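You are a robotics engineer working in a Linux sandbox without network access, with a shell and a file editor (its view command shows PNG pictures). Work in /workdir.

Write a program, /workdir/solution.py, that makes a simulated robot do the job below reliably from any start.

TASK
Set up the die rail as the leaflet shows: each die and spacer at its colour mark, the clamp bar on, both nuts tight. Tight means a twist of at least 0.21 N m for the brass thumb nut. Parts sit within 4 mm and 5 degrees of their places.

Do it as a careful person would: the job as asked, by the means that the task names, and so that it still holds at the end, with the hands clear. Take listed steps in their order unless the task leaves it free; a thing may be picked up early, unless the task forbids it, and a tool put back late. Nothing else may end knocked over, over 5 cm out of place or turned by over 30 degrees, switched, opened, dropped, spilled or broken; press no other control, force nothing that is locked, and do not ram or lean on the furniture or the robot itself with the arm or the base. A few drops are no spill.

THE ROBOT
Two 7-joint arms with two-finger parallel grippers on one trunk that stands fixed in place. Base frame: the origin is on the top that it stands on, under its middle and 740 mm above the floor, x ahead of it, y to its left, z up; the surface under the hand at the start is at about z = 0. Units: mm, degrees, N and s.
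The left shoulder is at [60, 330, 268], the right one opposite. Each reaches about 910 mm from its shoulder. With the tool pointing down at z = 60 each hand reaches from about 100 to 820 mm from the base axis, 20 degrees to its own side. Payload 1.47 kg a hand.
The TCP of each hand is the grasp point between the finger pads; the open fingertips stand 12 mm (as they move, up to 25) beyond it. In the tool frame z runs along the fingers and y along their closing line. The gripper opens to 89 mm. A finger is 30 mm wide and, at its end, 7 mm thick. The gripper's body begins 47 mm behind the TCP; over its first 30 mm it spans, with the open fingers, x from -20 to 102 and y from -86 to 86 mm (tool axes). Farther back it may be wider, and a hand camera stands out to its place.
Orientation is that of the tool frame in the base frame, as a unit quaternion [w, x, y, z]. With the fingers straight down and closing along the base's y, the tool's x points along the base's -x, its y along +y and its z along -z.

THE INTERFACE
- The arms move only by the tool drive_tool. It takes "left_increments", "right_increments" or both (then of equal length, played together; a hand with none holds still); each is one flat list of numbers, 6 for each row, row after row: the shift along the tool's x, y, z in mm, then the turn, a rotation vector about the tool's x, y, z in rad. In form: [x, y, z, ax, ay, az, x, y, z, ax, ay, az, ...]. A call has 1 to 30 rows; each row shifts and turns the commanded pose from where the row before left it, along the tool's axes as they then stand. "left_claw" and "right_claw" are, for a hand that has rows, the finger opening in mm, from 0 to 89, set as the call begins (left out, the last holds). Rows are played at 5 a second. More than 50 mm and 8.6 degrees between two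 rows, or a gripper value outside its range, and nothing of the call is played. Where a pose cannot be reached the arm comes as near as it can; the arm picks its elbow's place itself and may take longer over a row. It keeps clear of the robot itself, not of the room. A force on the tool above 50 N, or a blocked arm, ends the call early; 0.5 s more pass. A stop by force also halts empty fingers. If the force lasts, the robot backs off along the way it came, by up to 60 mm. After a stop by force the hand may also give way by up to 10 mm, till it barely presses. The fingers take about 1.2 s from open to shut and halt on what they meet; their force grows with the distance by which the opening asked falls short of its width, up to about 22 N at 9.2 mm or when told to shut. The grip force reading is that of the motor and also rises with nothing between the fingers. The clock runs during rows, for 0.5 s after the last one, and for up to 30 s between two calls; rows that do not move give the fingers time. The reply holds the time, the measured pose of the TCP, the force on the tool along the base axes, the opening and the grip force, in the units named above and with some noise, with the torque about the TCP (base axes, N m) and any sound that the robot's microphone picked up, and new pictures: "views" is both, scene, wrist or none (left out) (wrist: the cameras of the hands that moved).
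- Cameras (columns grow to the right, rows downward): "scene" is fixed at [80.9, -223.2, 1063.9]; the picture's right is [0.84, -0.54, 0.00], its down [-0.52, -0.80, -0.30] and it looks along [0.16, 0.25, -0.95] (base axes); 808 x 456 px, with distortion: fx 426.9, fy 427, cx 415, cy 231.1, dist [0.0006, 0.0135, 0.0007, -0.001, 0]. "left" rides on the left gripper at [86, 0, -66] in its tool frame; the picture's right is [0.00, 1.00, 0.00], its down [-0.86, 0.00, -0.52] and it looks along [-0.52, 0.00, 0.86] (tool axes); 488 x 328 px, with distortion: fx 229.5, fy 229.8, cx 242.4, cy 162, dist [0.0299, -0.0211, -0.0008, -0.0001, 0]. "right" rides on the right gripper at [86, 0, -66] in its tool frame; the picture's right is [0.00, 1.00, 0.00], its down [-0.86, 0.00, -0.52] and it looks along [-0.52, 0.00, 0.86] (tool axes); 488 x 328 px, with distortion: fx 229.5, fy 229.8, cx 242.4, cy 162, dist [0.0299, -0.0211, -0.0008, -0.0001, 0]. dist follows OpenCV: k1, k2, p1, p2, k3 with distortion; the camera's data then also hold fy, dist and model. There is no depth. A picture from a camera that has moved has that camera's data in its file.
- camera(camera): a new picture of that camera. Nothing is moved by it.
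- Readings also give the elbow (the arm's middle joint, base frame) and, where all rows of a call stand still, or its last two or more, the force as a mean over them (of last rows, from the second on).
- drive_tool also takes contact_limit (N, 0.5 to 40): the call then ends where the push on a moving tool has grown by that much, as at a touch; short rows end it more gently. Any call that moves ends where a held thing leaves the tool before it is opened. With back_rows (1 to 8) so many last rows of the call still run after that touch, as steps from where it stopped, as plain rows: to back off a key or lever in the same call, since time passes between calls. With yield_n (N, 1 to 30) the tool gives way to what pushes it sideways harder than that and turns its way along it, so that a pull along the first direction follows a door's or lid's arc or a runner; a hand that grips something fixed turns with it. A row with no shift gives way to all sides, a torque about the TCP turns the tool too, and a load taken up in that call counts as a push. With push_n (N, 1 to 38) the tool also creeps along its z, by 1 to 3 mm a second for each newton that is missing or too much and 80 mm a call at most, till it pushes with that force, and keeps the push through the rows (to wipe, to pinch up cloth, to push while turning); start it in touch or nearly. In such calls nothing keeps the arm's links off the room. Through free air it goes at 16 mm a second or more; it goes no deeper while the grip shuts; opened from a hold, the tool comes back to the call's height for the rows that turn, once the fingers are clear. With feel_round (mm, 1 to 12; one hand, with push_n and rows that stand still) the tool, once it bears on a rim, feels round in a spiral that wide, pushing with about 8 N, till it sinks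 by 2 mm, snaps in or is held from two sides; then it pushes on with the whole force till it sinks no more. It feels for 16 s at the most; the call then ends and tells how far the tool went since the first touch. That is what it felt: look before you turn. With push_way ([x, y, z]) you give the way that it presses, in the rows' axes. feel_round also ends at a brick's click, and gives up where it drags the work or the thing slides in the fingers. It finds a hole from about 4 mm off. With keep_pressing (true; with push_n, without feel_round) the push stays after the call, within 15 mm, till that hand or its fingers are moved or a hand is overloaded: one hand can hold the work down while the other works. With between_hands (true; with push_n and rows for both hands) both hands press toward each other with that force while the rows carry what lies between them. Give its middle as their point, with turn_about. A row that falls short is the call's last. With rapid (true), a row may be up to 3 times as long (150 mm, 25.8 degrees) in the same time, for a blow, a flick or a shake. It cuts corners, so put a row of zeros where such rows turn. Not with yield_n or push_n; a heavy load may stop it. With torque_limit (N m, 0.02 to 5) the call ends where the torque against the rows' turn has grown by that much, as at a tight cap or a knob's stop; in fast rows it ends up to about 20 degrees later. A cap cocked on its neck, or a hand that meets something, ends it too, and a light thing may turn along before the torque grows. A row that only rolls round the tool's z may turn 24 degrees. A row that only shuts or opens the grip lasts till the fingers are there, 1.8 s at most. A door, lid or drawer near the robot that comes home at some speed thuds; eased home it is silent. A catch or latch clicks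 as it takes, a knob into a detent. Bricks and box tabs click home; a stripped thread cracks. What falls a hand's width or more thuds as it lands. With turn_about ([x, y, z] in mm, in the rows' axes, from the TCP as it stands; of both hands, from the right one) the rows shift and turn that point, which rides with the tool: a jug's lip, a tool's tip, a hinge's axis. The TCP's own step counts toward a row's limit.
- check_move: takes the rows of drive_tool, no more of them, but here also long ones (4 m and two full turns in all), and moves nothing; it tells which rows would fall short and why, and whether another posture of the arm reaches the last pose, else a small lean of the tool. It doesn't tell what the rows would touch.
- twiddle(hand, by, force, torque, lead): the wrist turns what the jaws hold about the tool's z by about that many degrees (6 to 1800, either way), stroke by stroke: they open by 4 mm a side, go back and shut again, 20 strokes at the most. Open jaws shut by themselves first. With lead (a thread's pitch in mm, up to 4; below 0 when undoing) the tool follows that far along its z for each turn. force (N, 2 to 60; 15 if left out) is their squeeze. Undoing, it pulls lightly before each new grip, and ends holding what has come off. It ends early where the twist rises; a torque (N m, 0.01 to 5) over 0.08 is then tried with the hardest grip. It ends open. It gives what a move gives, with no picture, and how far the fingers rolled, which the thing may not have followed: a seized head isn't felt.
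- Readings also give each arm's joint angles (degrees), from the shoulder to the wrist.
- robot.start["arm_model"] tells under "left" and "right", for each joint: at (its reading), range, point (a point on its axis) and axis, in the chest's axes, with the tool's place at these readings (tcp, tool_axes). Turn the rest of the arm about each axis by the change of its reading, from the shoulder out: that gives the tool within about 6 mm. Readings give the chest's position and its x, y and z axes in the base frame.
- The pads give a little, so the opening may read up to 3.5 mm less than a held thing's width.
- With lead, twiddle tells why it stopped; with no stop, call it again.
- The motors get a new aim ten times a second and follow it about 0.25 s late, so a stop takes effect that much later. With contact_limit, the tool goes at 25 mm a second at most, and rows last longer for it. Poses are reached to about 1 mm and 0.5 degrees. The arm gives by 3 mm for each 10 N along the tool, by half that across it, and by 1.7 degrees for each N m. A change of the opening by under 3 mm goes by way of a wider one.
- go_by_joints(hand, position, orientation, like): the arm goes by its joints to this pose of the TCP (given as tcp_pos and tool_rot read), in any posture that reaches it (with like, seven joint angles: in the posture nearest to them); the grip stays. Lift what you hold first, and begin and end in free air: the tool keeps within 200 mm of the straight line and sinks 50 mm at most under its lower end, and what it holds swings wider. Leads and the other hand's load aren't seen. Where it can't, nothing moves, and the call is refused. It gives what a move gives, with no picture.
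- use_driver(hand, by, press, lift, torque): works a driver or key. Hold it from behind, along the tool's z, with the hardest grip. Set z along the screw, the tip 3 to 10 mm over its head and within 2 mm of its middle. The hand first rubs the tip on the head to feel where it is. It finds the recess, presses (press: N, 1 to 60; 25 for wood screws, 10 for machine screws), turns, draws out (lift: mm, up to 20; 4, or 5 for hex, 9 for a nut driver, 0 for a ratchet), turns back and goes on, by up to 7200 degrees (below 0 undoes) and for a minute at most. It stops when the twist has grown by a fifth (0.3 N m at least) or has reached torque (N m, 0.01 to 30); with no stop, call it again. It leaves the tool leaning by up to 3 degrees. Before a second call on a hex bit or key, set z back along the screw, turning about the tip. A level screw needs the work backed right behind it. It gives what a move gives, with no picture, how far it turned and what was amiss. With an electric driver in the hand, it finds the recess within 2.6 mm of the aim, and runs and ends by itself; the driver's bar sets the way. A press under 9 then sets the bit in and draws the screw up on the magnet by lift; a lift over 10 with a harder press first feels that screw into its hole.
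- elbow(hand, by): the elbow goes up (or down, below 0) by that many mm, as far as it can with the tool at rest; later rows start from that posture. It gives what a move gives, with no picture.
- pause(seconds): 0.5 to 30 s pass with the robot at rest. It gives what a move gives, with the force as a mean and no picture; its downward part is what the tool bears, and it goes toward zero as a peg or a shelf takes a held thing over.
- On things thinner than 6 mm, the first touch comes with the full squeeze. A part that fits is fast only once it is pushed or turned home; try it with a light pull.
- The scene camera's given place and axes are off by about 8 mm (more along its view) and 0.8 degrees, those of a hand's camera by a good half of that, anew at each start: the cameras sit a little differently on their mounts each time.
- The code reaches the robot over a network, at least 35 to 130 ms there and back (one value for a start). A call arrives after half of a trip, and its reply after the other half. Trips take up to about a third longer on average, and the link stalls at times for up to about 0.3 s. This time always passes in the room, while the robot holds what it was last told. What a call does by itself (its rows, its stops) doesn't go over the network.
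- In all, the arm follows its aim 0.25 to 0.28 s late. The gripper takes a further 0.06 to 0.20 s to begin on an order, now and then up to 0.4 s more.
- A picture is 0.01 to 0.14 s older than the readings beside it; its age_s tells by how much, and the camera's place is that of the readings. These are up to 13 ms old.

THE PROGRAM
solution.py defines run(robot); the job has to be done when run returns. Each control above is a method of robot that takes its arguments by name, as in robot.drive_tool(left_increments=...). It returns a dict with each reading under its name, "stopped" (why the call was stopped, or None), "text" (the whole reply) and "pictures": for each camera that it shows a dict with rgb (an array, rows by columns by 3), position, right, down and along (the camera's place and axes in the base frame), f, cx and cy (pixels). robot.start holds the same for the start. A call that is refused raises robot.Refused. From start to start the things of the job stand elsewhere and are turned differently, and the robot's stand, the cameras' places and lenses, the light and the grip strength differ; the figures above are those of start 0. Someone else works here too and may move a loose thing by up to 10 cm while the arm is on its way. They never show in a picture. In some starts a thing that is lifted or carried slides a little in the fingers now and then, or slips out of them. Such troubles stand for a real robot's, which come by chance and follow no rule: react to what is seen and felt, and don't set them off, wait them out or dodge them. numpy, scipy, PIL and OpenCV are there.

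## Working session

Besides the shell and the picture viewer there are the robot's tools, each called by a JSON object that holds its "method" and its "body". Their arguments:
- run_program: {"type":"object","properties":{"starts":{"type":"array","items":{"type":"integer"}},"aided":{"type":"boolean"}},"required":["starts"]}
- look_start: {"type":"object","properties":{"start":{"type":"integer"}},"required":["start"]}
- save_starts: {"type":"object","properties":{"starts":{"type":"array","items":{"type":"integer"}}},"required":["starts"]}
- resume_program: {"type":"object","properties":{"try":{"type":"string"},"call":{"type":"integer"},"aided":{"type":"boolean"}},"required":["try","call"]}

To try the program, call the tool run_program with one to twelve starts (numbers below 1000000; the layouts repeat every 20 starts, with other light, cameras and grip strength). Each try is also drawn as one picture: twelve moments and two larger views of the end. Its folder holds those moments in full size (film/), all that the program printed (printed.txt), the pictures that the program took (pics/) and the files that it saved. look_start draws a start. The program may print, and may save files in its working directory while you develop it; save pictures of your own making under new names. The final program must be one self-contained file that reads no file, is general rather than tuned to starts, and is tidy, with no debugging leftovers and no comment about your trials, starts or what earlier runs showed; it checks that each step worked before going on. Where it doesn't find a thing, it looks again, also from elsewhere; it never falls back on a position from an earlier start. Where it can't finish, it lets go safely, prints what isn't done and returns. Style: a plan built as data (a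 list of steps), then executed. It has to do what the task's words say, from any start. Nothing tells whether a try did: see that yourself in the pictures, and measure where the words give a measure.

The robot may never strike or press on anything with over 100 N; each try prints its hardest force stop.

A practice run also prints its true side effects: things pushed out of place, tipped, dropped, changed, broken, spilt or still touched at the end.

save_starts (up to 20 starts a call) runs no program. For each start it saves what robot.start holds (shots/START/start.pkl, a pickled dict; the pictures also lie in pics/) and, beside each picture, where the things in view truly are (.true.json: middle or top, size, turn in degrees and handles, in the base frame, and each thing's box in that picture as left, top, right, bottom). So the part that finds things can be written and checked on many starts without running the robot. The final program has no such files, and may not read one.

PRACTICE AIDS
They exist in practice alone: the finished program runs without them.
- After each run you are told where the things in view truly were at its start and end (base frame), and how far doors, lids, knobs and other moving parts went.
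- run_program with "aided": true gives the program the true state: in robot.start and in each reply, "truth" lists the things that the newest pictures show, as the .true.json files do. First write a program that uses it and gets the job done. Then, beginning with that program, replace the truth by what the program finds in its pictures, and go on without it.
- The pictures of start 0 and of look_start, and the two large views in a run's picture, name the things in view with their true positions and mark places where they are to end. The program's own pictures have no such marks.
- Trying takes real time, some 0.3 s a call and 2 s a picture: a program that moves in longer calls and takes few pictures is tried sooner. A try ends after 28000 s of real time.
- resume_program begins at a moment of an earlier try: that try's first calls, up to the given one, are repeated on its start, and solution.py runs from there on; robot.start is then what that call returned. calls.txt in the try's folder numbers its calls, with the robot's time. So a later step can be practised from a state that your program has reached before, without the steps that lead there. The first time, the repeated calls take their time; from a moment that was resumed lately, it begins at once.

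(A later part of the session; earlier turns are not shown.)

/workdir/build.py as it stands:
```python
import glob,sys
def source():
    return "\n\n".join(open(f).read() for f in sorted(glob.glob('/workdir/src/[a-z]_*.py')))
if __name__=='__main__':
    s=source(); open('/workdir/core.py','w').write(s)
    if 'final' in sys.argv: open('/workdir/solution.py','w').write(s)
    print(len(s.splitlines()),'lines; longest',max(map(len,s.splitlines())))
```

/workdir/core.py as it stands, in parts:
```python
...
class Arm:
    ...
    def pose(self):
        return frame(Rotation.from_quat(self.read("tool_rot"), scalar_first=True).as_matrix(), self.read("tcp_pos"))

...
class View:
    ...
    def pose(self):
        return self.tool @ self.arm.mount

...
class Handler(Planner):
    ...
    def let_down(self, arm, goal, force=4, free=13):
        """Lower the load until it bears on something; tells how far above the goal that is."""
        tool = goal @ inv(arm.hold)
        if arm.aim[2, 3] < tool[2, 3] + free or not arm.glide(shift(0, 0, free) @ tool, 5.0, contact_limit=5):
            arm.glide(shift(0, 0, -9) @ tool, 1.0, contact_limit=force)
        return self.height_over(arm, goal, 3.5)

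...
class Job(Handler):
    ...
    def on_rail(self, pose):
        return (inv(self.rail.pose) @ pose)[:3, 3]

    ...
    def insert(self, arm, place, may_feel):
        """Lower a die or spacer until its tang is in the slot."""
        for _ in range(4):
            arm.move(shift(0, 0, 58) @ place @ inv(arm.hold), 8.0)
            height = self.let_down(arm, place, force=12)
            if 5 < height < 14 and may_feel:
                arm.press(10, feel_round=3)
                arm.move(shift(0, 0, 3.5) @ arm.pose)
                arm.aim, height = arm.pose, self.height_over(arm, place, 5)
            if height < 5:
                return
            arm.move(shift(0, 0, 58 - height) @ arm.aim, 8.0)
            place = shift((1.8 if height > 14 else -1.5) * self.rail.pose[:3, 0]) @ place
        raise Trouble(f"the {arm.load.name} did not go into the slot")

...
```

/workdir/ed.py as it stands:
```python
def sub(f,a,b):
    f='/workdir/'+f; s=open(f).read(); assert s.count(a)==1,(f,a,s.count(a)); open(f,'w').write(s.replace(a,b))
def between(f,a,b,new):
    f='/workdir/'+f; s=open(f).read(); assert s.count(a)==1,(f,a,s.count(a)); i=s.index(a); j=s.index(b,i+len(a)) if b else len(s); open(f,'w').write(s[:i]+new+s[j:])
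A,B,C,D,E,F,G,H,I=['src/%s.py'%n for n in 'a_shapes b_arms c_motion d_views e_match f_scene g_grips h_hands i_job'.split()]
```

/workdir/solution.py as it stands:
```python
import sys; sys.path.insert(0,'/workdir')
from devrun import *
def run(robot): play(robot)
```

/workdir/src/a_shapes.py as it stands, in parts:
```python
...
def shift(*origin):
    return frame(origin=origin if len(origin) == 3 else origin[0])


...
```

```bash
cd /workdir; awk '/STEP seat \(7,\)/,/STEP lay_bar/' runs/043_start88/log.txt | cut -c1-230 | head -90
```

```text
STEP seat (7,) 8
  281 t725 [0.6+2.2] go_by r position=[350.0, -630.0, 320.0] -> [349.7, -630.2, 319.8] F[0.4, 0.4, -0.5] w88.9 g0.0 1.0  
TAKE purple die at [457.2 269.2  36.7] yaw 81.1 lean 0.0 | err [0.2 0.2 0.7] dyaw 0.1 tilt 0 left c2.5 w24 open[40 40] lean 0>0 g[ 0.  0. 24.] goal [ 324.66 -191.01   14.  ]
  282 t732 [6.6+3.8] go_by l position=[457.2, 269.2, 119.6] -> [457.0, 268.8, 119.1] F[0.3, 0.8, 0.4] w88.6 g0.1 12.0  
  283 t734 [0.0+1.5] drive l left=[0.0, -0.0, 15.0, -0.0, -0.0, 0.0] contact_limit=6 left_claw=40.0 -> [456.6, 269.8, 103.0] F[-0.3, 0.1, -0.3] w39.9 g0.0   
  284 t734 [0.0+1.6] drive l left=[0.0, 0.0, 0.0, 0.0, 0.0, 0.0] views=wrist -> [456.7, 269.8, 103.1] F[-0.6, 0.4, 0.6] w39.9 g0.1   
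  285 t738 [1.3+2.8] drive l left=[-0.4, 0.1, 45.3, 0.0, 0.0, 0.0] contact_limit=6 -> [457.7, 269.6, 59.2] F[-0.2, -0.2, -0.4] w39.9 g0.1   
  286 t740 [0.0+2.1] drive l left=[0.0, 0.0, 0.0, 0.0, 0.0, 0.0] left_claw=0.0 -> [457.8, 269.6, 59.3] F[-0.1, -0.1, 0.1] w23.9 g27.8   
  287 t742 [0.0+2.3] drive l left=[-0.0, -0.0, -15.0, -0.0, -0.0, -0.0] contact_limit=18 -> [457.2, 268.9, 73.6] F[0.9, 0.2, -2.9] w23.9 g27.6   
  288 t744 [0.0+2.0] drive l left=[-0.0, -0.0, -66.5, -0.0, -0.0, -0.0] -> [455.6, 269.2, 142.7] F[0.6, -0.2, -3.0] w23.9 g27.8   
  289 t745 [0.0+1.8] drive l left=[0.0, 0.0, 0.0, 0.0, 0.0, 0.0] views=wrist -> [455.5, 269.2, 142.4] F[0.5, -1.2, -3.9] w23.9 g27.4   
held purple die at [455.5 269.  119.6] yaw 81.1 lean 0.3 | err [0.5 0.  0.6] dyaw 0.1 tilt 0
  290 t749 [0.4+3.3] go_by l position=[324.7, -190.9, 140.8] -> [325.3, -189.9, 140.9] F[0.4, 0.1, -4.2] w23.9 g28.5 2.0  
  291 t750 [0.0+2.4] drive l left=[0.0, 0.0, 0.0, 0.0, 0.0, 0.0] views=wrist -> [324.2, -191.3, 140.4] F[0.3, -0.6, -3.3] w23.9 g27.7   
held purple die at [ 324.3 -191.4  117.6] yaw 89.7 lean 0.2 | err [0.3 0.6 0.6] dyaw -0.3 tilt 0
  292 t752 [0.3+1.9] drive l left=[-0.0, -0.0, 20.0, -0.0, 0.0, -0.0] -> [325.2, -190.7, 121.1] F[0.8, -0.1, -3.9] w23.9 g27.5   
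  293 t755 [0.0+2.8] drive l left=[0.0, -0.0, 45.0, -0.0, -0.0, 0.0] contact_limit=5 -> [325.0, -191.9, 78.0] F[-0.8, 0.6, -3.5] w23.9 g27.9  stopped in row 12 (left hand): the force on the tool changed by as much as was asked; th
  294 t756 [0.0+1.8] drive l left=[0.0, 0.0, 0.0, 0.0, 0.0, 0.0] views=wrist -> [325.2, -191.8, 78.0] F[0.2, 0.7, -3.7] w23.9 g28.3   
held purple die at [ 325.2 -191.8   55.2] yaw 89.7 lean 0.1 | err [0.2 0.2 0.2] dyaw -0.3 tilt 0
DOWN 15.2 in rail [131.84   0.61  29.18]
  295 t758 [0.3+2.4] drive l left=[-0.0, 0.0, -42.8, -0.0, -0.0, 0.0] -> [325.6, -193.0, 121.2] F[0.5, -0.4, -3.3] w23.9 g28.1   
  296 t760 [0.0+1.3] drive l left=[1.8, -0.0, -0.0, -0.0, -0.0, -0.0] -> [325.5, -194.1, 120.6] F[-0.6, 0.0, -3.9] w23.9 g28.1   
  297 t762 [0.0+2.8] drive l left=[0.0, 0.0, 45.0, 0.0, -0.0, 0.0] contact_limit=5 -> [325.7, -191.7, 78.7] F[-0.4, -0.8, -3.8] w23.9 g27.7  stopped in row 11 (left hand): the force on the tool changed by as much as was asked; the
  298 t763 [0.0+1.7] drive l left=[0.0, 0.0, 0.0, 0.0, 0.0, 0.0] views=wrist -> [325.7, -191.8, 78.3] F[0.6, -0.6, -3.3] w23.9 g27.8   
held purple die at [ 325.7 -191.8   55.5] yaw 89.7 lean 0.1 | err [-0.3  0.2  0.5] dyaw -0.3 tilt 0
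DOWN 15.5 in rail [131.84   1.11  29.48]
  299 t766 [0.3+2.3] drive l left=[-0.0, 0.0, -42.5, 0.0, -0.0, 0.0] -> [325.1, -192.0, 122.1] F[0.1, -1.1, -3.3] w23.9 g28.1   
  300 t767 [0.0+1.1] drive l left=[1.8, -0.0, 0.4, -0.0, -0.0, 0.0] -> [325.8, -194.0, 120.4] F[1.2, 0.4, -3.9] w23.9 g28.0   
  301 t770 [0.0+2.6] drive l left=[0.0, -0.0, 45.0, 0.0, 0.0, 0.0] contact_limit=5 -> [326.3, -192.2, 79.1] F[-0.4, 1.0, -3.8] w23.9 g27.3  stopped in row 11 (left hand): the force on the tool changed by as much as was asked; the 
  302 t770 [0.0+1.6] drive l left=[0.0, 0.0, 0.0, 0.0, 0.0, 0.0] views=wrist -> [326.1, -192.1, 78.9] F[0.1, 0.4, -3.0] w23.9 g27.3   
held purple die at [ 326.2 -192.2   56.1] yaw 89.7 lean 0.2 | err [0.2 0.8 0.1] dyaw -0.3 tilt 0
DOWN 16.1 in rail [132.21   1.58  30.08]
  303 t773 [0.3+2.2] drive l left=[-0.0, -0.0, -41.9, 0.0, 0.0, 0.0] -> [325.1, -192.0, 122.2] F[0.6, 0.2, -3.8] w23.9 g28.1   
  304 t774 [0.0+1.0] drive l left=[1.8, 0.0, 0.2, -0.0, 0.0, -0.0] -> [325.4, -194.2, 121.6] F[0.1, 0.7, -3.8] w23.9 g27.3   
  305 t777 [0.0+3.0] drive l left=[0.0, 0.0, 45.0, 0.0, -0.0, 0.0] contact_limit=5 -> [326.4, -195.6, 81.1] F[-0.3, 1.2, -2.3] w23.9 g27.8  stopped in row 11 (left hand): the force on the tool changed by as much as was asked; the 
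  306 t778 [0.0+1.6] drive l left=[0.0, 0.0, 0.0, 0.0, 0.0, 0.0] views=wrist -> [326.4, -195.8, 81.1] F[0.7, 0.5, -3.2] w23.9 g27.9   
held purple die at [ 326.5 -195.9   58.3] yaw 89.6 lean 0.2 | err [0.5 0.1 0.3] dyaw -0.4 tilt 0
DOWN 18.3 in rail [136.04   1.88  32.28]
  307 t780 [0.2+1.9] drive l left=[-0.0, -0.0, -39.7, 0.0, -0.0, 0.0] -> [325.3, -194.9, 119.9] F[0.3, -0.3, -3.5] w23.9 g28.0   
TROUBLE the purple die did not go into the slot ['seat', 'insert']
  308 t782 [0.0+2.0] drive l left=[0.1, -0.1, -21.0, 0.0, -0.0, -0.0] contact_limit=25 -> [325.5, -196.5, 141.5] F[0.8, -0.1, -4.5] w23.9 g28.2   
  309 t784 [1.0+1.9] go_by l position=[491.1, -6.8, 215.8] -> [491.1, -6.2, 215.5] F[-0.7, 0.1, -4.6] w23.9 g27.8 0.0  
  310 t786 [0.0+2.1] go_by l position=[499.9, 430.0, 140.8] -> [499.3, 430.6, 140.3] F[0.0, 0.9, -3.2] w23.9 g28.0 3.0  
  311 t787 [0.0+1.8] drive l left=[0.0, 0.0, 0.0, 0.0, 0.0, 0.0] views=wrist -> [499.4, 430.3, 140.3] F[0.1, -0.3, -3.5] w23.9 g27.5   
held purple die at [499.4 430.4 117.5] yaw -149.9 lean 0.1 | err [-0.6  0.4  0.5] dyaw 0.1 tilt 0
  312 t792 [0.3+4.1] drive l left=[-0.0, -0.0, 79.0, -0.0, -0.0, -0.0] contact_limit=5 -> [500.1, 430.3, 63.0] F[0.7, -0.4, -4.2] w23.9 g27.9   
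  313 t795 [0.0+2.8] drive l left=[0.0, 0.0, 22.0, 0.0, 0.0, 0.0] contact_limit=4 -> [500.5, 429.5, 49.5] F[-0.2, 0.5, -2.4] w23.9 g27.9  stopped in row 16 (left hand): the force on the tool changed by as much as was asked; the co
DOWN 0.7 in rail [-489.64  175.68    0.68]
  314 t797 [0.0+1.2] drive l left=[0.0, 0.0, 0.0, 0.0, 0.0, 0.0] left_claw=40.0 -> [500.4, 429.5, 49.4] F[0.2, -0.2, -0.6] w39.5 g0.1   
  315 t800 [0.0+1.8] drive l left=[0.2, 0.7, -45.0, 0.1, 0.0, -0.0] contact_limit=8 -> [501.0, 428.8, 94.2] F[0.3, -0.5, 0.0] w39.5 g0.1   
  316 t802 [0.0+0.8] drive l left=[0.0, -0.0, -15.0, 0.0, -0.0, 0.0] left_claw=89.0 -> [501.4, 429.0, 109.6] F[0.6, 0.3, -0.5] w88.7 g0.1   
  317 t802 [0.1+0.6] go_by l position=[505.9, 433.4, 123.0] -> [506.2, 433.6, 123.0] F[-0.1, 0.0, 0.5] w88.7 g0.0 3.0  
  318 t803 [0.0+1.4] drive l left=[0.0, 0.0, 0.0, 0.0, 0.0, 0.0] views=wrist -> [506.1, 433.6, 122.8] F[0.5, -0.7, -0.1] w88.7 g0.1   
  319 t807 [0.1+1.9] go_by l position=[500.0, 423.2, 123.0] -> [500.2, 423.6, 123.1] F[0.4, 0.3, -0.4] w88.7 g0.1 2.0  
  320 t807 [0.0+1.5] drive l left=[0.0, 0.0, 0.0, 0.0, 0.0, 0.0] views=wrist -> [500.1, 423.5, 123.1] F[0.8, 0.1, 0.3] w88.7 g0.2   
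IDENT [500. 430.  26.] purple die -> ['purple die at [500.9 429.8  26.3] yaw -150.1 lean 0.0 | err [-0.1 -0.2  0.3] dyaw -0.1 tilt 0']
  321 t812 [2.8+2.9] go_by l position=[350.0, 630.0, 320.0] -> [350.1, 629.6, 319.9] F[-0.2, 0.5, -0.7] w88.7 g0.1 1.0  
TAKE purple die at [500.9 429.8  26.3] yaw -150.1 lean 0.0 | err [-0.1 -0.2  0.3] dyaw -0.1 tilt 0 left c2.4 w24 open[40 40] lean 0>0 g[ 0.  0. 24.] goal [ 324.66 -191.01   14.  ]
  322 t815 [2.4+1.9] go_by l position=[500.9, 429.8, 109.2] -> [501.4, 429.9, 109.6] F[0.3, 0.3, -0.1] w88.7 g0.0 0.0  
  323 t817 [0.0+1.6] drive l left=[0.0, -0.0, 15.0, -0.0, 0.0, -0.0] contact_limit=6 left_claw=40.0 -> [500.9, 429.3, 94.5] F[-0.5, 0.1, 0.4] w39.6 g0.0   
  324 t818 [0.0+1.3] drive l left=[0.0, 0.0, 0.0, 0.0, 0.0, 0.0] views=wrist -> [501.0, 429.3, 94.6] F[0.5, 0.6, -0.2] w39.6 g0.1   
  325 t821 [0.7+2.0] drive l left=[-0.1, 0.2, 44.7, -0.0, 0.0, 0.1] contact_limit=6 -> [500.9, 429.4, 49.1] F[0.7, -0.4, -0.2] w39.6 g0.1   
  326 t824 [0.0+1.5] drive l left=[0.0, 0.0, 0.0, 0.0, 0.0, 0.0] left_claw=0.0 -> [501.0, 429.5, 49.2] F[1.3, 0.4, 1.0] w24.0 g28.3   
  327 t826 [0.0+1.6] drive l left=[-0.0, 0.0, -15.0, -0.0, -0.0, -0.0] contact_limit=18 -> [500.6, 429.4, 63.6] F[-0.8, 0.4, -5.3] w24.0 g27.8   
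  328 t828 [0.0+1.7] drive l left=[-0.0, 0.0, -76.1, -0.0, -0.0, -0.0] -> [500.3, 430.0, 139.2] F[-0.5, 0.9, -4.4] w24.0 g28.0   
  329 t829 [0.0+1.5] drive l left=[0.0, 0.0, 0.0, 0.0, 0.0, 0.0] views=wrist -> [500.2, 429.9, 139.1] F[-0.7, -0.3, -3.9] w24.0 g27.4   
held purple die at [500.2 429.9 116.5] yaw -150.2 lean 0.2 | err [ 0.2 -0.1  0.5] dyaw -0.2 tilt 0
  330 t831 [0.4+2.0] go_by l position=[489.4, -3.0, 214.3] -> [489.0, -3.9, 214.6] F[0.2, -0.2, -3.6] w24.0 g28.1 1.0  
  331 t832 [0.0+1.5] go_by l position=[324.7, -190.9, 140.6] -> [325.1, -191.7, 141.0] F[0.6, 0.0, -3.5] w24.0 g27.6 2.0  
  332 t833 [0.0+1.7] drive l left=[0.0, 0.0, 0.0, 0.0, 0.0, 0.0] views=wrist -> [324.5, -191.1, 140.5] F[0.0, -0.1, -3.6] w24.0 g27.9   
held purple die at [ 324.4 -191.2  117.9] yaw 90.2 lean 0.2 | err [ 0.4 -0.2  0.9] dyaw 0.2 tilt 0
  333 t835 [0.3+1.5] drive l left=[-0.0, 0.0, 20.0, -0.0, -0.0, -0.0] -> [324.8, -190.3, 120.4] F[-0.1, 0.4, -3.8] w24.0 g28.2   
  334 t838 [0.0+2.3] drive l left=[0.0, 0.0, 45.0, -0.0, -0.0, 0.0] contact_limit=5 -> [324.5, -190.7, 75.9] F[0.5, -0.9, -3.5] w24.0 g28.1   
  335 t843 [0.0+3.2] drive l left=[-0.0, 0.0, 22.0, -0.0, -0.0, 0.0] contact_limit=12 -> [324.7, -190.7, 63.5] F[0.0, -0.8, -1.3] w24.0 g28.2  stopped in row 20 (left hand): the force on the tool changed by as much as was asked; t
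DOWN 0.9 in rail [130.81  -0.02  14.95]
  336 t845 [0.0+1.2] drive l left=[0.0, 0.0, 0.0, 0.0, 0.0, 0.0] left_claw=40.0 -> [325.7, -190.6, 63.7] F[-0.2, 0.2, -0.3] w39.5 g0.0   
  337 t848 [0.0+1.8] drive l left=[-0.1, -0.1, -45.0, -0.1, -0.1, -0.2] contact_limit=8 -> [325.0, -191.7, 107.1] F[-0.2, 0.5, -0.3] w39.5 g0.0   
  338 t849 [0.0+0.9] drive l left=[-0.0, 0.0, -15.0, 0.0, -0.0, 0.0] left_claw=89.0 -> [326.5, -190.7, 122.6] F[0.8, -0.6, -0.1] w88.9 g0.2   
  339 t850 [0.0+1.5] drive l left=[0.0, 0.0, 0.0, 0.0, 0.0, 0.0] views=wrist -> [326.7, -190.7, 122.5] F[0.6, 0.3, -0.2] w88.9 g0.0   
weak purple die at [ 324.7 -190.8   40. ] yaw 90.0 lean 0.0 | err [-0.3  0.2  0. ] dyaw -0.0 tilt 0 area 0.32 vote 0.29
OFFSET 0.0 purple die at [ 324.7 -190.8   40. ] yaw 90.0 lean 0.0 | err [-0.3  0.2  0. ] dyaw -0.0 tilt 0
SEATED [-0.07  0.    0.  ] purple die at [ 324.7 -190.8   40. ] yaw 90.0 lean 0.0 | err [-0.3  0.2  0. ] dyaw -0.0 tilt 0
STEP lay_bar () 9
```

```bash
cd /workdir; sed -n '/^# -* *the things\|^# -* shapes/,$p' src/a_shapes.py | head -260 | tail -175
```

```text
def peg(x, y, radius, z0, z1, material, sides=12):
    angles = (np.arange(sides) + 0.5) * 2 * np.pi / sides
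    return Solid(np.c_[x + radius * np.cos(angles), y + radius * np.sin(angles)], z0, z1, material)


class Shape:
    """A rigid shape, the attitudes in which it rests, and the turns that leave it looking the same."""

    def __init__(self, solids, spacing, rests=(np.eye(4),), twins=1, margin=0.0):
        self.solids, self.spacing, self.margin = solids, spacing, margin
        self.thick = [solid for solid in solids if not solid.thin]
        self.corners = np.vstack([solid.corners for solid in solids])
        self.hull = box(*np.c_[self.corners.min(0), self.corners.max(0)].ravel(), "any")
        self.middle = self.hull.corners.mean(0)
        self.radius = norm(self.corners - self.middle, axis=1).max()
        self.rests = np.array([self.grounded(rest) for rest in rests])
        self.twins = turn(Z, np.arange(twins) * 360 / twins)

    def grounded(self, attitude):
        """The pose with this attitude that stands on the table, its middle over the origin."""
        return shift(*-apply(attitude, self.middle)[:2], -apply(attitude, self.corners)[:, 2].min()) @ attitude

    @cached_property
    def stances(self):
        """The rests, most upright first; those that lean, to either side."""
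        sides = turn(Z, [0, 180])
        return [rest @ side for rest in sorted(self.rests, key=lean) for side in sides[:1 + (1 < lean(rest) < 179)]]

    def distance(self, points, cap=25.0):
        low, high = points.min(0) - cap, points.max(0) + cap
        near = [solid for solid in self.thick if (solid.low < high).all() and (solid.high > low).all()]
        return np.min([np.full(len(points), cap)] + [solid.distance(points) for solid in near], axis=0)

    def hides(self, points, eye):
        rays = points + 0.5 * unit(eye - points) - eye
        return np.min([solid.cast(eye, rays) for solid in self.thick], axis=0) < 1

    @cached_property
    def cloud(self):
        return np.vstack([solid.cloud(self.spacing) for solid in self.thick])

    @cached_property
    def skin(self):
        """Points, normals, areas and materials of the outer faces."""
        rows, materials = [], []
        for solid in self.solids:
            for points, normal, area in solid.patches(self.spacing):
                bare = np.all([other.distance(points + 0.05 * normal) > 0 for other in self.solids], axis=0)
                rows += [np.r_[point, normal, area] for point in points[bare]]
                materials += [solid.material] * int(bare.sum())
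        rows = np.array(rows)
        return rows[:, :3], rows[:, 3:6], rows[:, 6], np.array(materials)

    @cached_property
    def outline(self):
        """Points, directions, the two face normals and lengths of the pieces of real edges."""
        rows = []
        for solid in self.solids:
            for start, end, one, two in solid.edges():
                length = norm(end - start)
                if length < 0.5:
                    continue
                count = max(1, round(length / (0.7 * self.spacing)))
                points = start + np.outer((np.arange(count) + 0.5) / count, end - start)
                filled = sum(self.distance(points + 0.1 * unit(a * one + b * two)) < 0
                             for a in (-1, 1) for b in (-1, 1))
                keep = filled == 0 if solid.thin else filled % 2 == 1
                rows += [np.r_[point, (end - start) / length, one, two, length / count] for point in points[keep]]
        rows = np.array(rows)
        return rows[:, :3], rows[:, 3:6], rows[:, 6:9], rows[:, 9:12], rows[:, 12]

    def seen_edges(self, eye):
        """Which edge pieces show from an eye in the shape's frame; blunt ones only at the outline."""
        points, _, one, two, _ = self.outline
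        sharp = (one * two).sum(1) < 0.75
        rim = ((eye - points) * one).sum(1) * ((eye - points) * two).sum(1) < 0
        return (sharp | rim) & ~self.hides(points, eye)

    @cached_property
    def sights(self):
        """Which skin points and edge pieces show from each of the DIRECTIONS."""
        eyes = self.middle + DIRECTIONS * (170 + self.radius)
        return (np.array([~self.hides(self.skin[0], eye) for eye in eyes]),
                np.array([self.seen_edges(eye) for eye in eyes]))


BODY, FLANGE, TANG, SHOULDER = 12.0, 20.0, 10.0, 18.0   # a die's half widths; its flange's foot and top
DIE_TOP, SPACER_TOP = 52.0, 40.0
NUT_HEAD, NUT_TOP = 10.0, 22.0
BAR_TOP, KNOB_TOP = 7.0, 43.0
SEAT, WALL, STUD_TOP = 24.0, 32.0, 50.0                 # heights on the rail
STOP, STUD_X, STUD_Y, MARK_Y = 153.4, 187.0, -25.1, -52.7

ROW = [("blue", 60), ("white", 25), ("black", 30), ("red", 50),
       ("green", 35), ("black", 30), ("yellow", 30), ("purple", 40)]
MARKS = [sum(length + 0.25 for _, length in ROW[:i]) + ROW[i][1] / 2 - 150.875 for i in range(len(ROW))]


@lru_cache(None)
def die_shape(colour, length):
    """A die or, if black, a spacer: x along the rail, z up from the foot of its tang."""
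    half = length / 2
    metal = "black" if colour == "black" else "steel"
    solids = [Solid([(-5, 0), (5, 0), (6.7, 2.5), (6.7, TANG), (-6.7, TANG), (-6.7, 2.5)], -half, half, metal, 0),
              box(-half, half, -FLANGE, FLANGE, TANG, SHOULDER, metal)]
    if colour == "black":
        solids.append(box(-half, half, -BODY, BODY, SHOULDER, SPACER_TOP, metal))
    else:
        solids.append(box(-half, half, -BODY, BODY, SHOULDER, 44, metal))
        for s in (-1, 1):
            solids += [Solid([(0, 44), (s * BODY, 44), (s * BODY, DIE_TOP), (s * 8, DIE_TOP)], -half, half, metal, 0),
                       box(2 - half, half - 2, s * BODY, s * (BODY + 0.2), 26, 48, colour),
                       box(1.5 - half, half - 1.5, s * 13, s * 19.2, SHOULDER, SHOULDER + 0.2, colour)]
    side = 110.0 if colour == "black" else 103.2
    return Shape(solids, 5.0, [np.eye(4), turn(X, 33.7), turn(X, side), turn(Y, 90), turn(X, 180)], twins=2)


NUT = Shape([peg(0, 0, 7.2, 0, NUT_HEAD, "brass"), peg(0, 0, 15, NUT_HEAD, NUT_TOP, "brass"),
             peg(0, 0, 4.2, NUT_TOP, NUT_TOP + 0.1, "brass")], 3.5, turn(X, [0, 55, 90, 180]), twins=12)
KNOB = Shape([peg(0, 0, 8.8, BAR_TOP, KNOB_TOP, "red", 16)], 5.0, turn(X, [0, 45, 90]), twins=16)
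BAR = Shape([box(-203, 203, -12, 12, 0, BAR_TOP, "steel"), *KNOB.solids]
            + [peg(s * STUD_X, 0, 4.8, BAR_TOP, BAR_TOP + 0.1, "any") for s in (-1, 1)], 7.0, turn(X, [0, 90]), twins=2)
RAIL = Shape([box(-210, 210, -65.3, 30, 0, 12, "rail"), box(-210, 210, -65.3, -7.8, 12, SEAT, "rail"),
              box(-210, 210, 7.8, 30, 12, SEAT, "rail"), box(-210, 210, -40, -21.5, SEAT, WALL, "rail")]
             + [solid for s in (-1, 1) for solid in (
                 box(s * STOP, s * 210, -7.8, 7.8, 12, SEAT, "rail"),
                 box(s * STOP, s * 210, -21.5, 30, SEAT, 31, "rail"),
                 box(s * 210, s * 232, -29, -6, 0, 4, "rail"), peg(s * 221, -17.6, 5, 4, 7, "steel"),
                 peg(s * STUD_X, STUD_Y, 4, WALL, STUD_TOP, "steel"))]
             + [box(x - length / 2 + 0.8, x + length / 2 - 0.8, MARK_Y - 10.1, MARK_Y + 10.1, SEAT, SEAT + 0.2,
                    "any" if colour == "black" else colour) for (colour, length), x in zip(ROW, MARKS)], 6.0)
BLOCK = Shape([box(-36, 36, -140, 140, 0, 9, "wood")] + [box(-36, 36, low, high, 9, 20, "wood") for low, high in (
    (-140, -120), (-105, -45), (-30, 30), (45, 105), (120, 140))], 12.0, twins=2)
REST = Shape([box(-130, 130, -51, -7, 0, 6, "wood"), box(-60, 60, -7, 51, 0, 6, "wood")]
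             + [solid for s in (-1, 1) for solid in (
                 box(s * 102, s * 118, -51, -7, 6, 14, "wood"), peg(s * 35, 29, 3.5, 6, 16, "wood", 8))], 10.0)
LEAFLET = Shape([Solid([(3, 0), (0, 2), (184, 264), (187, 262)], -210, 210, "paper", 0),
                 Solid([(3, 0), (187, 262), (187, 0)], -165, 165, "any", 0), box(-210, 210, 6, 187, 0, 3, "any")],
                20.0, margin=6.0)
TRUNK = Shape([peg(0, 0, 52, 0, 60, "any"), box(-125, 55, -35, 35, 60, 105, "any"),
               Solid([(40, 105), (-25, 105), (-275, 900), (-215, 900)], -28, 28, "any", 1)]
              + [peg(60, y, radius, 0, top, "any") for y in (-330, 330) for radius, top in ((67, 15), (56, 230))]
              + [box(-60, 10, y - 25, y + 25, 0, 80, "any") for y in (-330, 330)], 20.0)
LOW_THINGS = Shape([box(-100, 900, -900, 900, 0, 72, "any")], 50.0)
TALL_THINGS = Shape([Solid([(460, 0), (650, 275), (900, 275), (900, 0)], -900, 900, "any", 1)], 50.0)


@dataclass(eq=False)
class Thing:
    name: str
    shape: Shape
    pose: np.ndarray = None     # None while its place is not known
    views: tuple = ()           # close pictures that show it at this place
    fitted: bool = False        # it has been put on the rail

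    @property
    def middle(self):
        return apply(self.pose, self.shape.middle)


def clearance(things, points, radii=0.0, cap=25.0):
    """For each set of balls (the last axis but one), its distance from the things, up to the cap."""
    flat = points.reshape(-1, 3)
    radii = np.broadcast_to(radii, points.shape[:-1]).ravel()
    result = np.full(len(flat), cap)
    x, y, z = np.ascontiguousarray(flat.T)
    for thing in things:
        reach = cap + radii.max() + thing.shape.margin
        corners = apply(thing.pose, thing.shape.hull.corners)
        (x0, y0, _), (x1, y1, z1) = corners.min(0) - reach, corners.max(0) + reach
        near = np.flatnonzero((z < z1) & (x > x0) & (x < x1) & (y > y0) & (y < y1))
        if len(near):
            gap = thing.shape.distance(apply(inv(thing.pose), flat[near]), reach) - radii[near] - thing.shape.margin
            result[near] = np.minimum(result[near], gap)
    return result.reshape(points.shape[:-1]).min(-1)
```

```bash
cd /workdir; grep -E "SEATED|DOWN" runs/043_start88/log.txt | cut -c1-200; cat t33.py; python3 t33.py runs/043_start88 294 298 302 306 2>&1 | tail -3
```

```text
DOWN 0.9 in rail [-119.98    0.34   14.88]
SEATED [-0.34  0.    0.  ] blue die at [324.7  61.3  40. ] yaw 90.0 lean 0.0 | err [-0.3  0.3  0. ] dyaw -0.0 tilt 0
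DOWN 0.2 in rail [-74.41   0.43  14.22]
SEATED [-0.41  0.    0.  ] white die at [324.7  18.6  40. ] yaw -90.0 lean 0.0 | err [-0.3 -0.4  0. ] dyaw -0.0 tilt 0
DOWN 0.3 in rail [-47.34   0.73  14.27]
SEATED [0.03 0.   0.  ] spacer at [324.7  -9.6  34. ] yaw 90.0 lean 0.0 | err [-0.3 -0.6  0. ] dyaw -0.0 tilt 0
DOWN 0.7 in rail [ 68.96 156.1    0.72]
DOWN 0.5 in rail [-6.47  0.21 14.52]
SEATED [-1.25 -0.    0.  ] red die at [324.7 -48.6  40. ] yaw 90.0 lean 0.0 | err [-0.3  0.4  0. ] dyaw -0.0 tilt 0
DOWN 0.2 in rail [35.72 -0.09 14.22]
SEATED [-1.61  0.    0.  ] green die at [324.7 -91.   40. ] yaw -90.0 lean 0.0 | err [-0.3  0.   0. ] dyaw -0.0 tilt 0
DOWN 0.0 in rail [66.79  0.56 14.02]
SEATED [-1.15  0.    0.  ] spacer at [ 324.7 -124.2   34. ] yaw 90.0 lean 0.0 | err [-0.3 -0.2  0. ] dyaw -0.0 tilt 0
DOWN 0.2 in rail [98.63 -0.13 14.25]
SEATED [-1.92  0.    0.  ] yellow die at [ 324.7 -153.7   40. ] yaw 90.0 lean 0.0 | err [-0.3  0.3  0. ] dyaw -0.0 tilt 0
DOWN 15.2 in rail [131.84   0.61  29.18]
DOWN 15.5 in rail [131.84   1.11  29.48]
DOWN 16.1 in rail [132.21   1.58  30.08]
DOWN 18.3 in rail [136.04   1.88  32.28]
DOWN 0.7 in rail [-489.64  175.68    0.68]
DOWN 0.9 in rail [130.81  -0.02  14.95]
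SEATED [-0.07  0.    0.  ] purple die at [ 324.7 -190.8   40. ] yaw 90.0 lean 0.0 | err [-0.3  0.2  0. ] dyaw -0.0 tilt 0
"""pictures taken by calls: t33.py RUN n1 n2 ..."""
import sys,re,rec,numpy as np
from ds import sheet
def pics(run):
    calls=[c for c in rec.load(run+'/rec.pkl')[1:] if not isinstance(c[2],str)]
    nums=[int(l.split()[0]) for l in open(run+'/log.txt') if re.match(r'  \d+ t\d',l)]
    return dict(zip(nums,calls))
if __name__=='__main__':
    P=pics(sys.argv[1]); ims=[list(P[int(n)][2]['pictures'].values())[0]['rgb'] for n in sys.argv[2:]]
    sheet('view/a.png',[np.uint8(255*(np.array(i)/255.)**.8) for i in ims],2,1.7)
```

View /workdir/view/a.png

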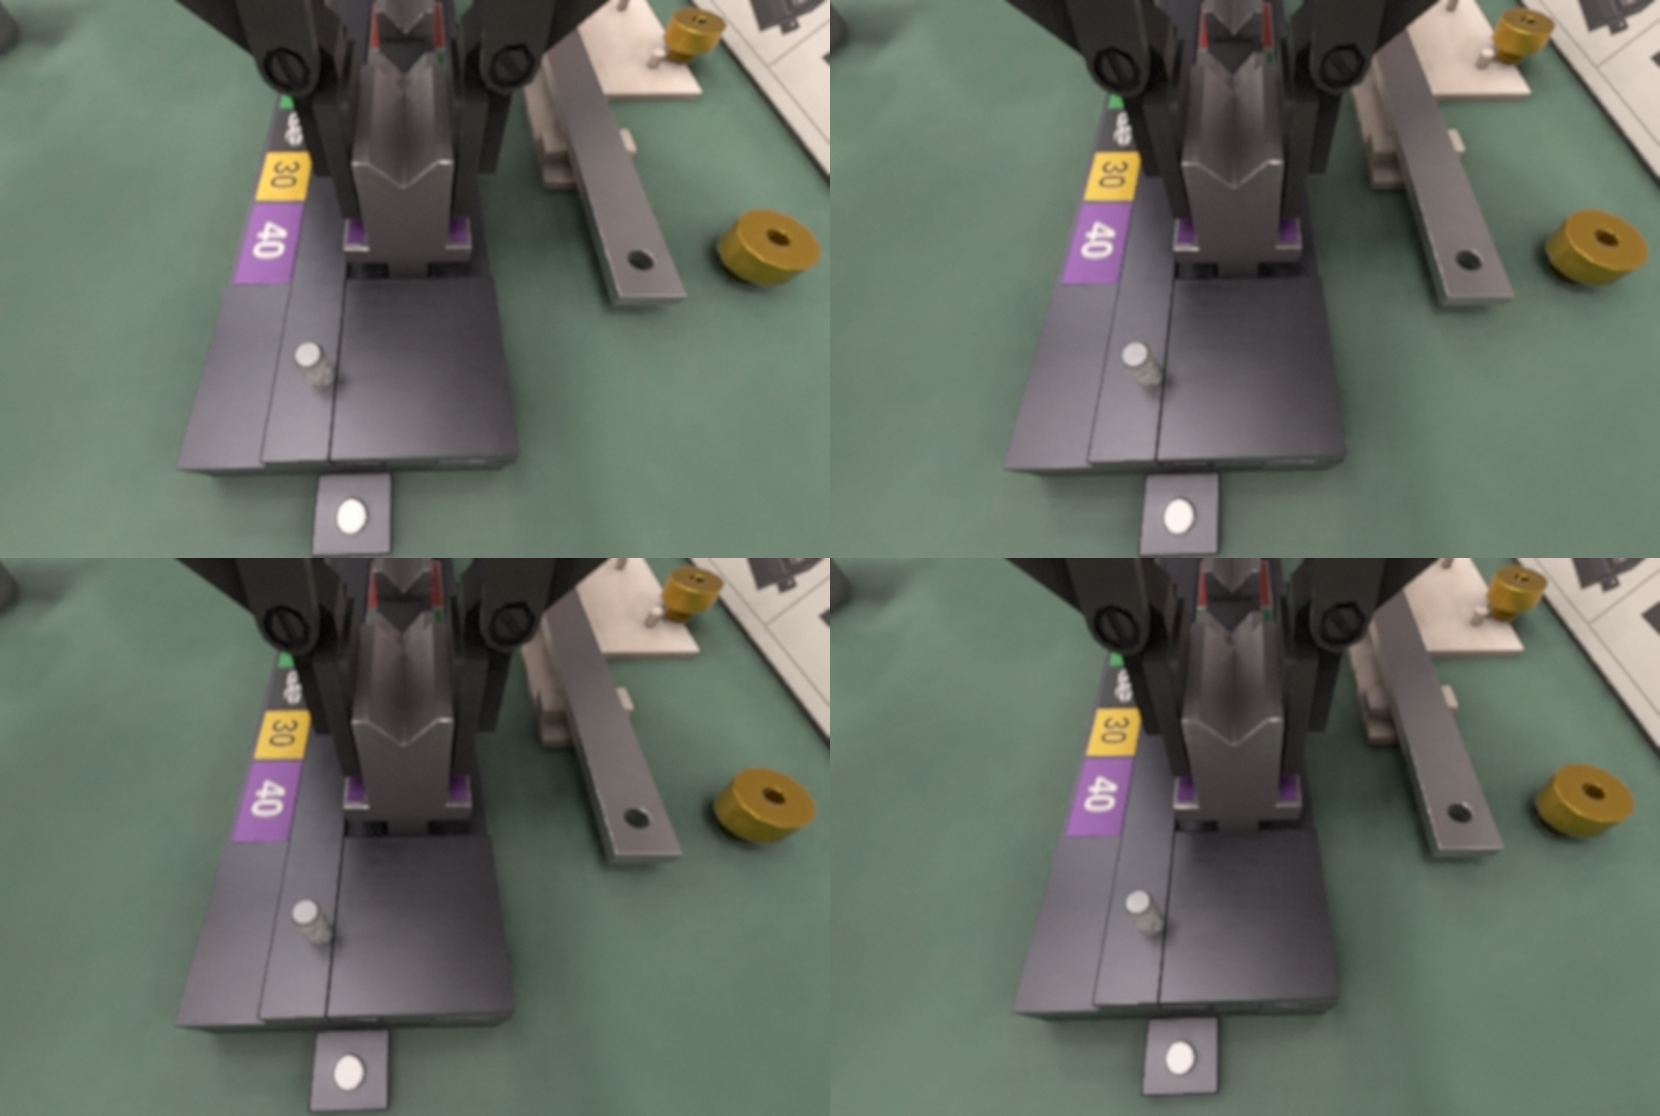

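```bash
cd /workdir; cat > e1.py <<'E'
from ed import *
sub(I,'''            height = self.let_down(arm, place, force=12)
''','''            height = self.let_down(arm, place, force=12, free=20)
''')
sub(I,'''            place = shift((1.8 if height > 14 else -1.5) * self.rail.pose[:3, 0]) @ place
''','''            on_neighbour, on_end_stop = height > 25, 14 < height <= 25
            aside = 1.8 * on_neighbour - 1.2 * on_end_stop * np.sign(self.on_rail(place)[0])
            place = shift(aside * self.rail.pose[:3, 0]) @ place
''')
E
python3 e1.py; python3 build.py; for d in runs/03[6-9]_start* runs/043_start*; do [ -f $d/log.txt ] && awk '/STEP seat \(7,\)/,/STEP lay_bar/' $d/log.txt | grep -E "^DOWN" | grep -v "  0\.[0-9]*\]" | tr '\n' ';' ; echo $d; done; grep -h "^DOWN" runs/03[3-9]_start*/log.txt runs/043*/log.txt | awk '$2>3' | head -40
```

```text
1854 lines; longest 120
runs/036_start41
runs/036_start42
runs/036_start44
runs/036_start58
DOWN 0.2 in rail [130.91   0.48  14.18];runs/037_start42
DOWN 0.1 in rail [130.98   0.09  14.13];runs/037_start61
DOWN -0.0 in rail [131.34   0.12  13.99];runs/037_start66
DOWN -0.2 in rail [130.91   0.67  13.83];runs/037_start67
DOWN -0.2 in rail [131.68   0.54  13.85];runs/037_start71
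DOWN -0.1 in rail [131.25   0.02  13.9 ];runs/037_start72
runs/038_start67
runs/039_start45
runs/039_start46
DOWN 0.6 in rail [131.46   0.1   14.61];runs/039_start48
DOWN 1.3 in rail [131.31   0.36  15.32];runs/039_start49
DOWN 2.7 in rail [129.63   0.44  16.69];runs/039_start50
DOWN 0.5 in rail [130.46   0.34  14.45];runs/039_start53
DOWN 0.3 in rail [130.59   0.34  14.27];runs/039_start55
DOWN 1.2 in rail [130.58   0.22  15.19];runs/039_start56
DOWN -0.2 in rail [130.92   0.03  13.83];runs/043_start80
DOWN 0.3 in rail [130.77   0.22  14.28];runs/043_start83
DOWN 0.6 in rail [130.96  -0.17  14.55];runs/043_start85
DOWN -0.1 in rail [131.24  -0.29  13.94];runs/043_start87
DOWN 15.2 in rail [131.84   0.61  29.18];DOWN 15.5 in rail [131.84   1.11  29.48];DOWN 16.1 in rail [132.21   1.58  30.08];DOWN 18.3 in rail [136.04   1.88  32.28];DOWN 0.9 in rail [130.81  -0.02  14.95];runs/043_start88
DOWN 3.1 in rail [131.27  -0.04  17.06];runs/043_start94
DOWN 0.4 in rail [130.96   0.17  14.45];runs/043_start97
DOWN 0.9 in rail [131.3    0.43  14.92];runs/043_start99
DOWN 3.1 in rail [96.75 -0.07 17.1 ]
DOWN 3.7 in rail [97.44  0.63 17.7 ]
DOWN 7.6 in rail [-118.86   -0.36   21.56]
DOWN 3.3 in rail [-47.33   0.38  17.3 ]
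DOWN 37.4 in rail [98.77  0.12 51.41]
DOWN 3.5 in rail [-469.82   95.18    3.48]
DOWN 15.2 in rail [131.84   0.61  29.18]
DOWN 15.5 in rail [131.84   1.11  29.48]
DOWN 16.1 in rail [132.21   1.58  30.08]
DOWN 18.3 in rail [136.04   1.88  32.28]
DOWN 3.1 in rail [131.27  -0.04  17.06]
DOWN 3.2 in rail [-46.44   0.78  17.21]
DOWN 4.0 in rail [97.58  0.67 17.98]
```

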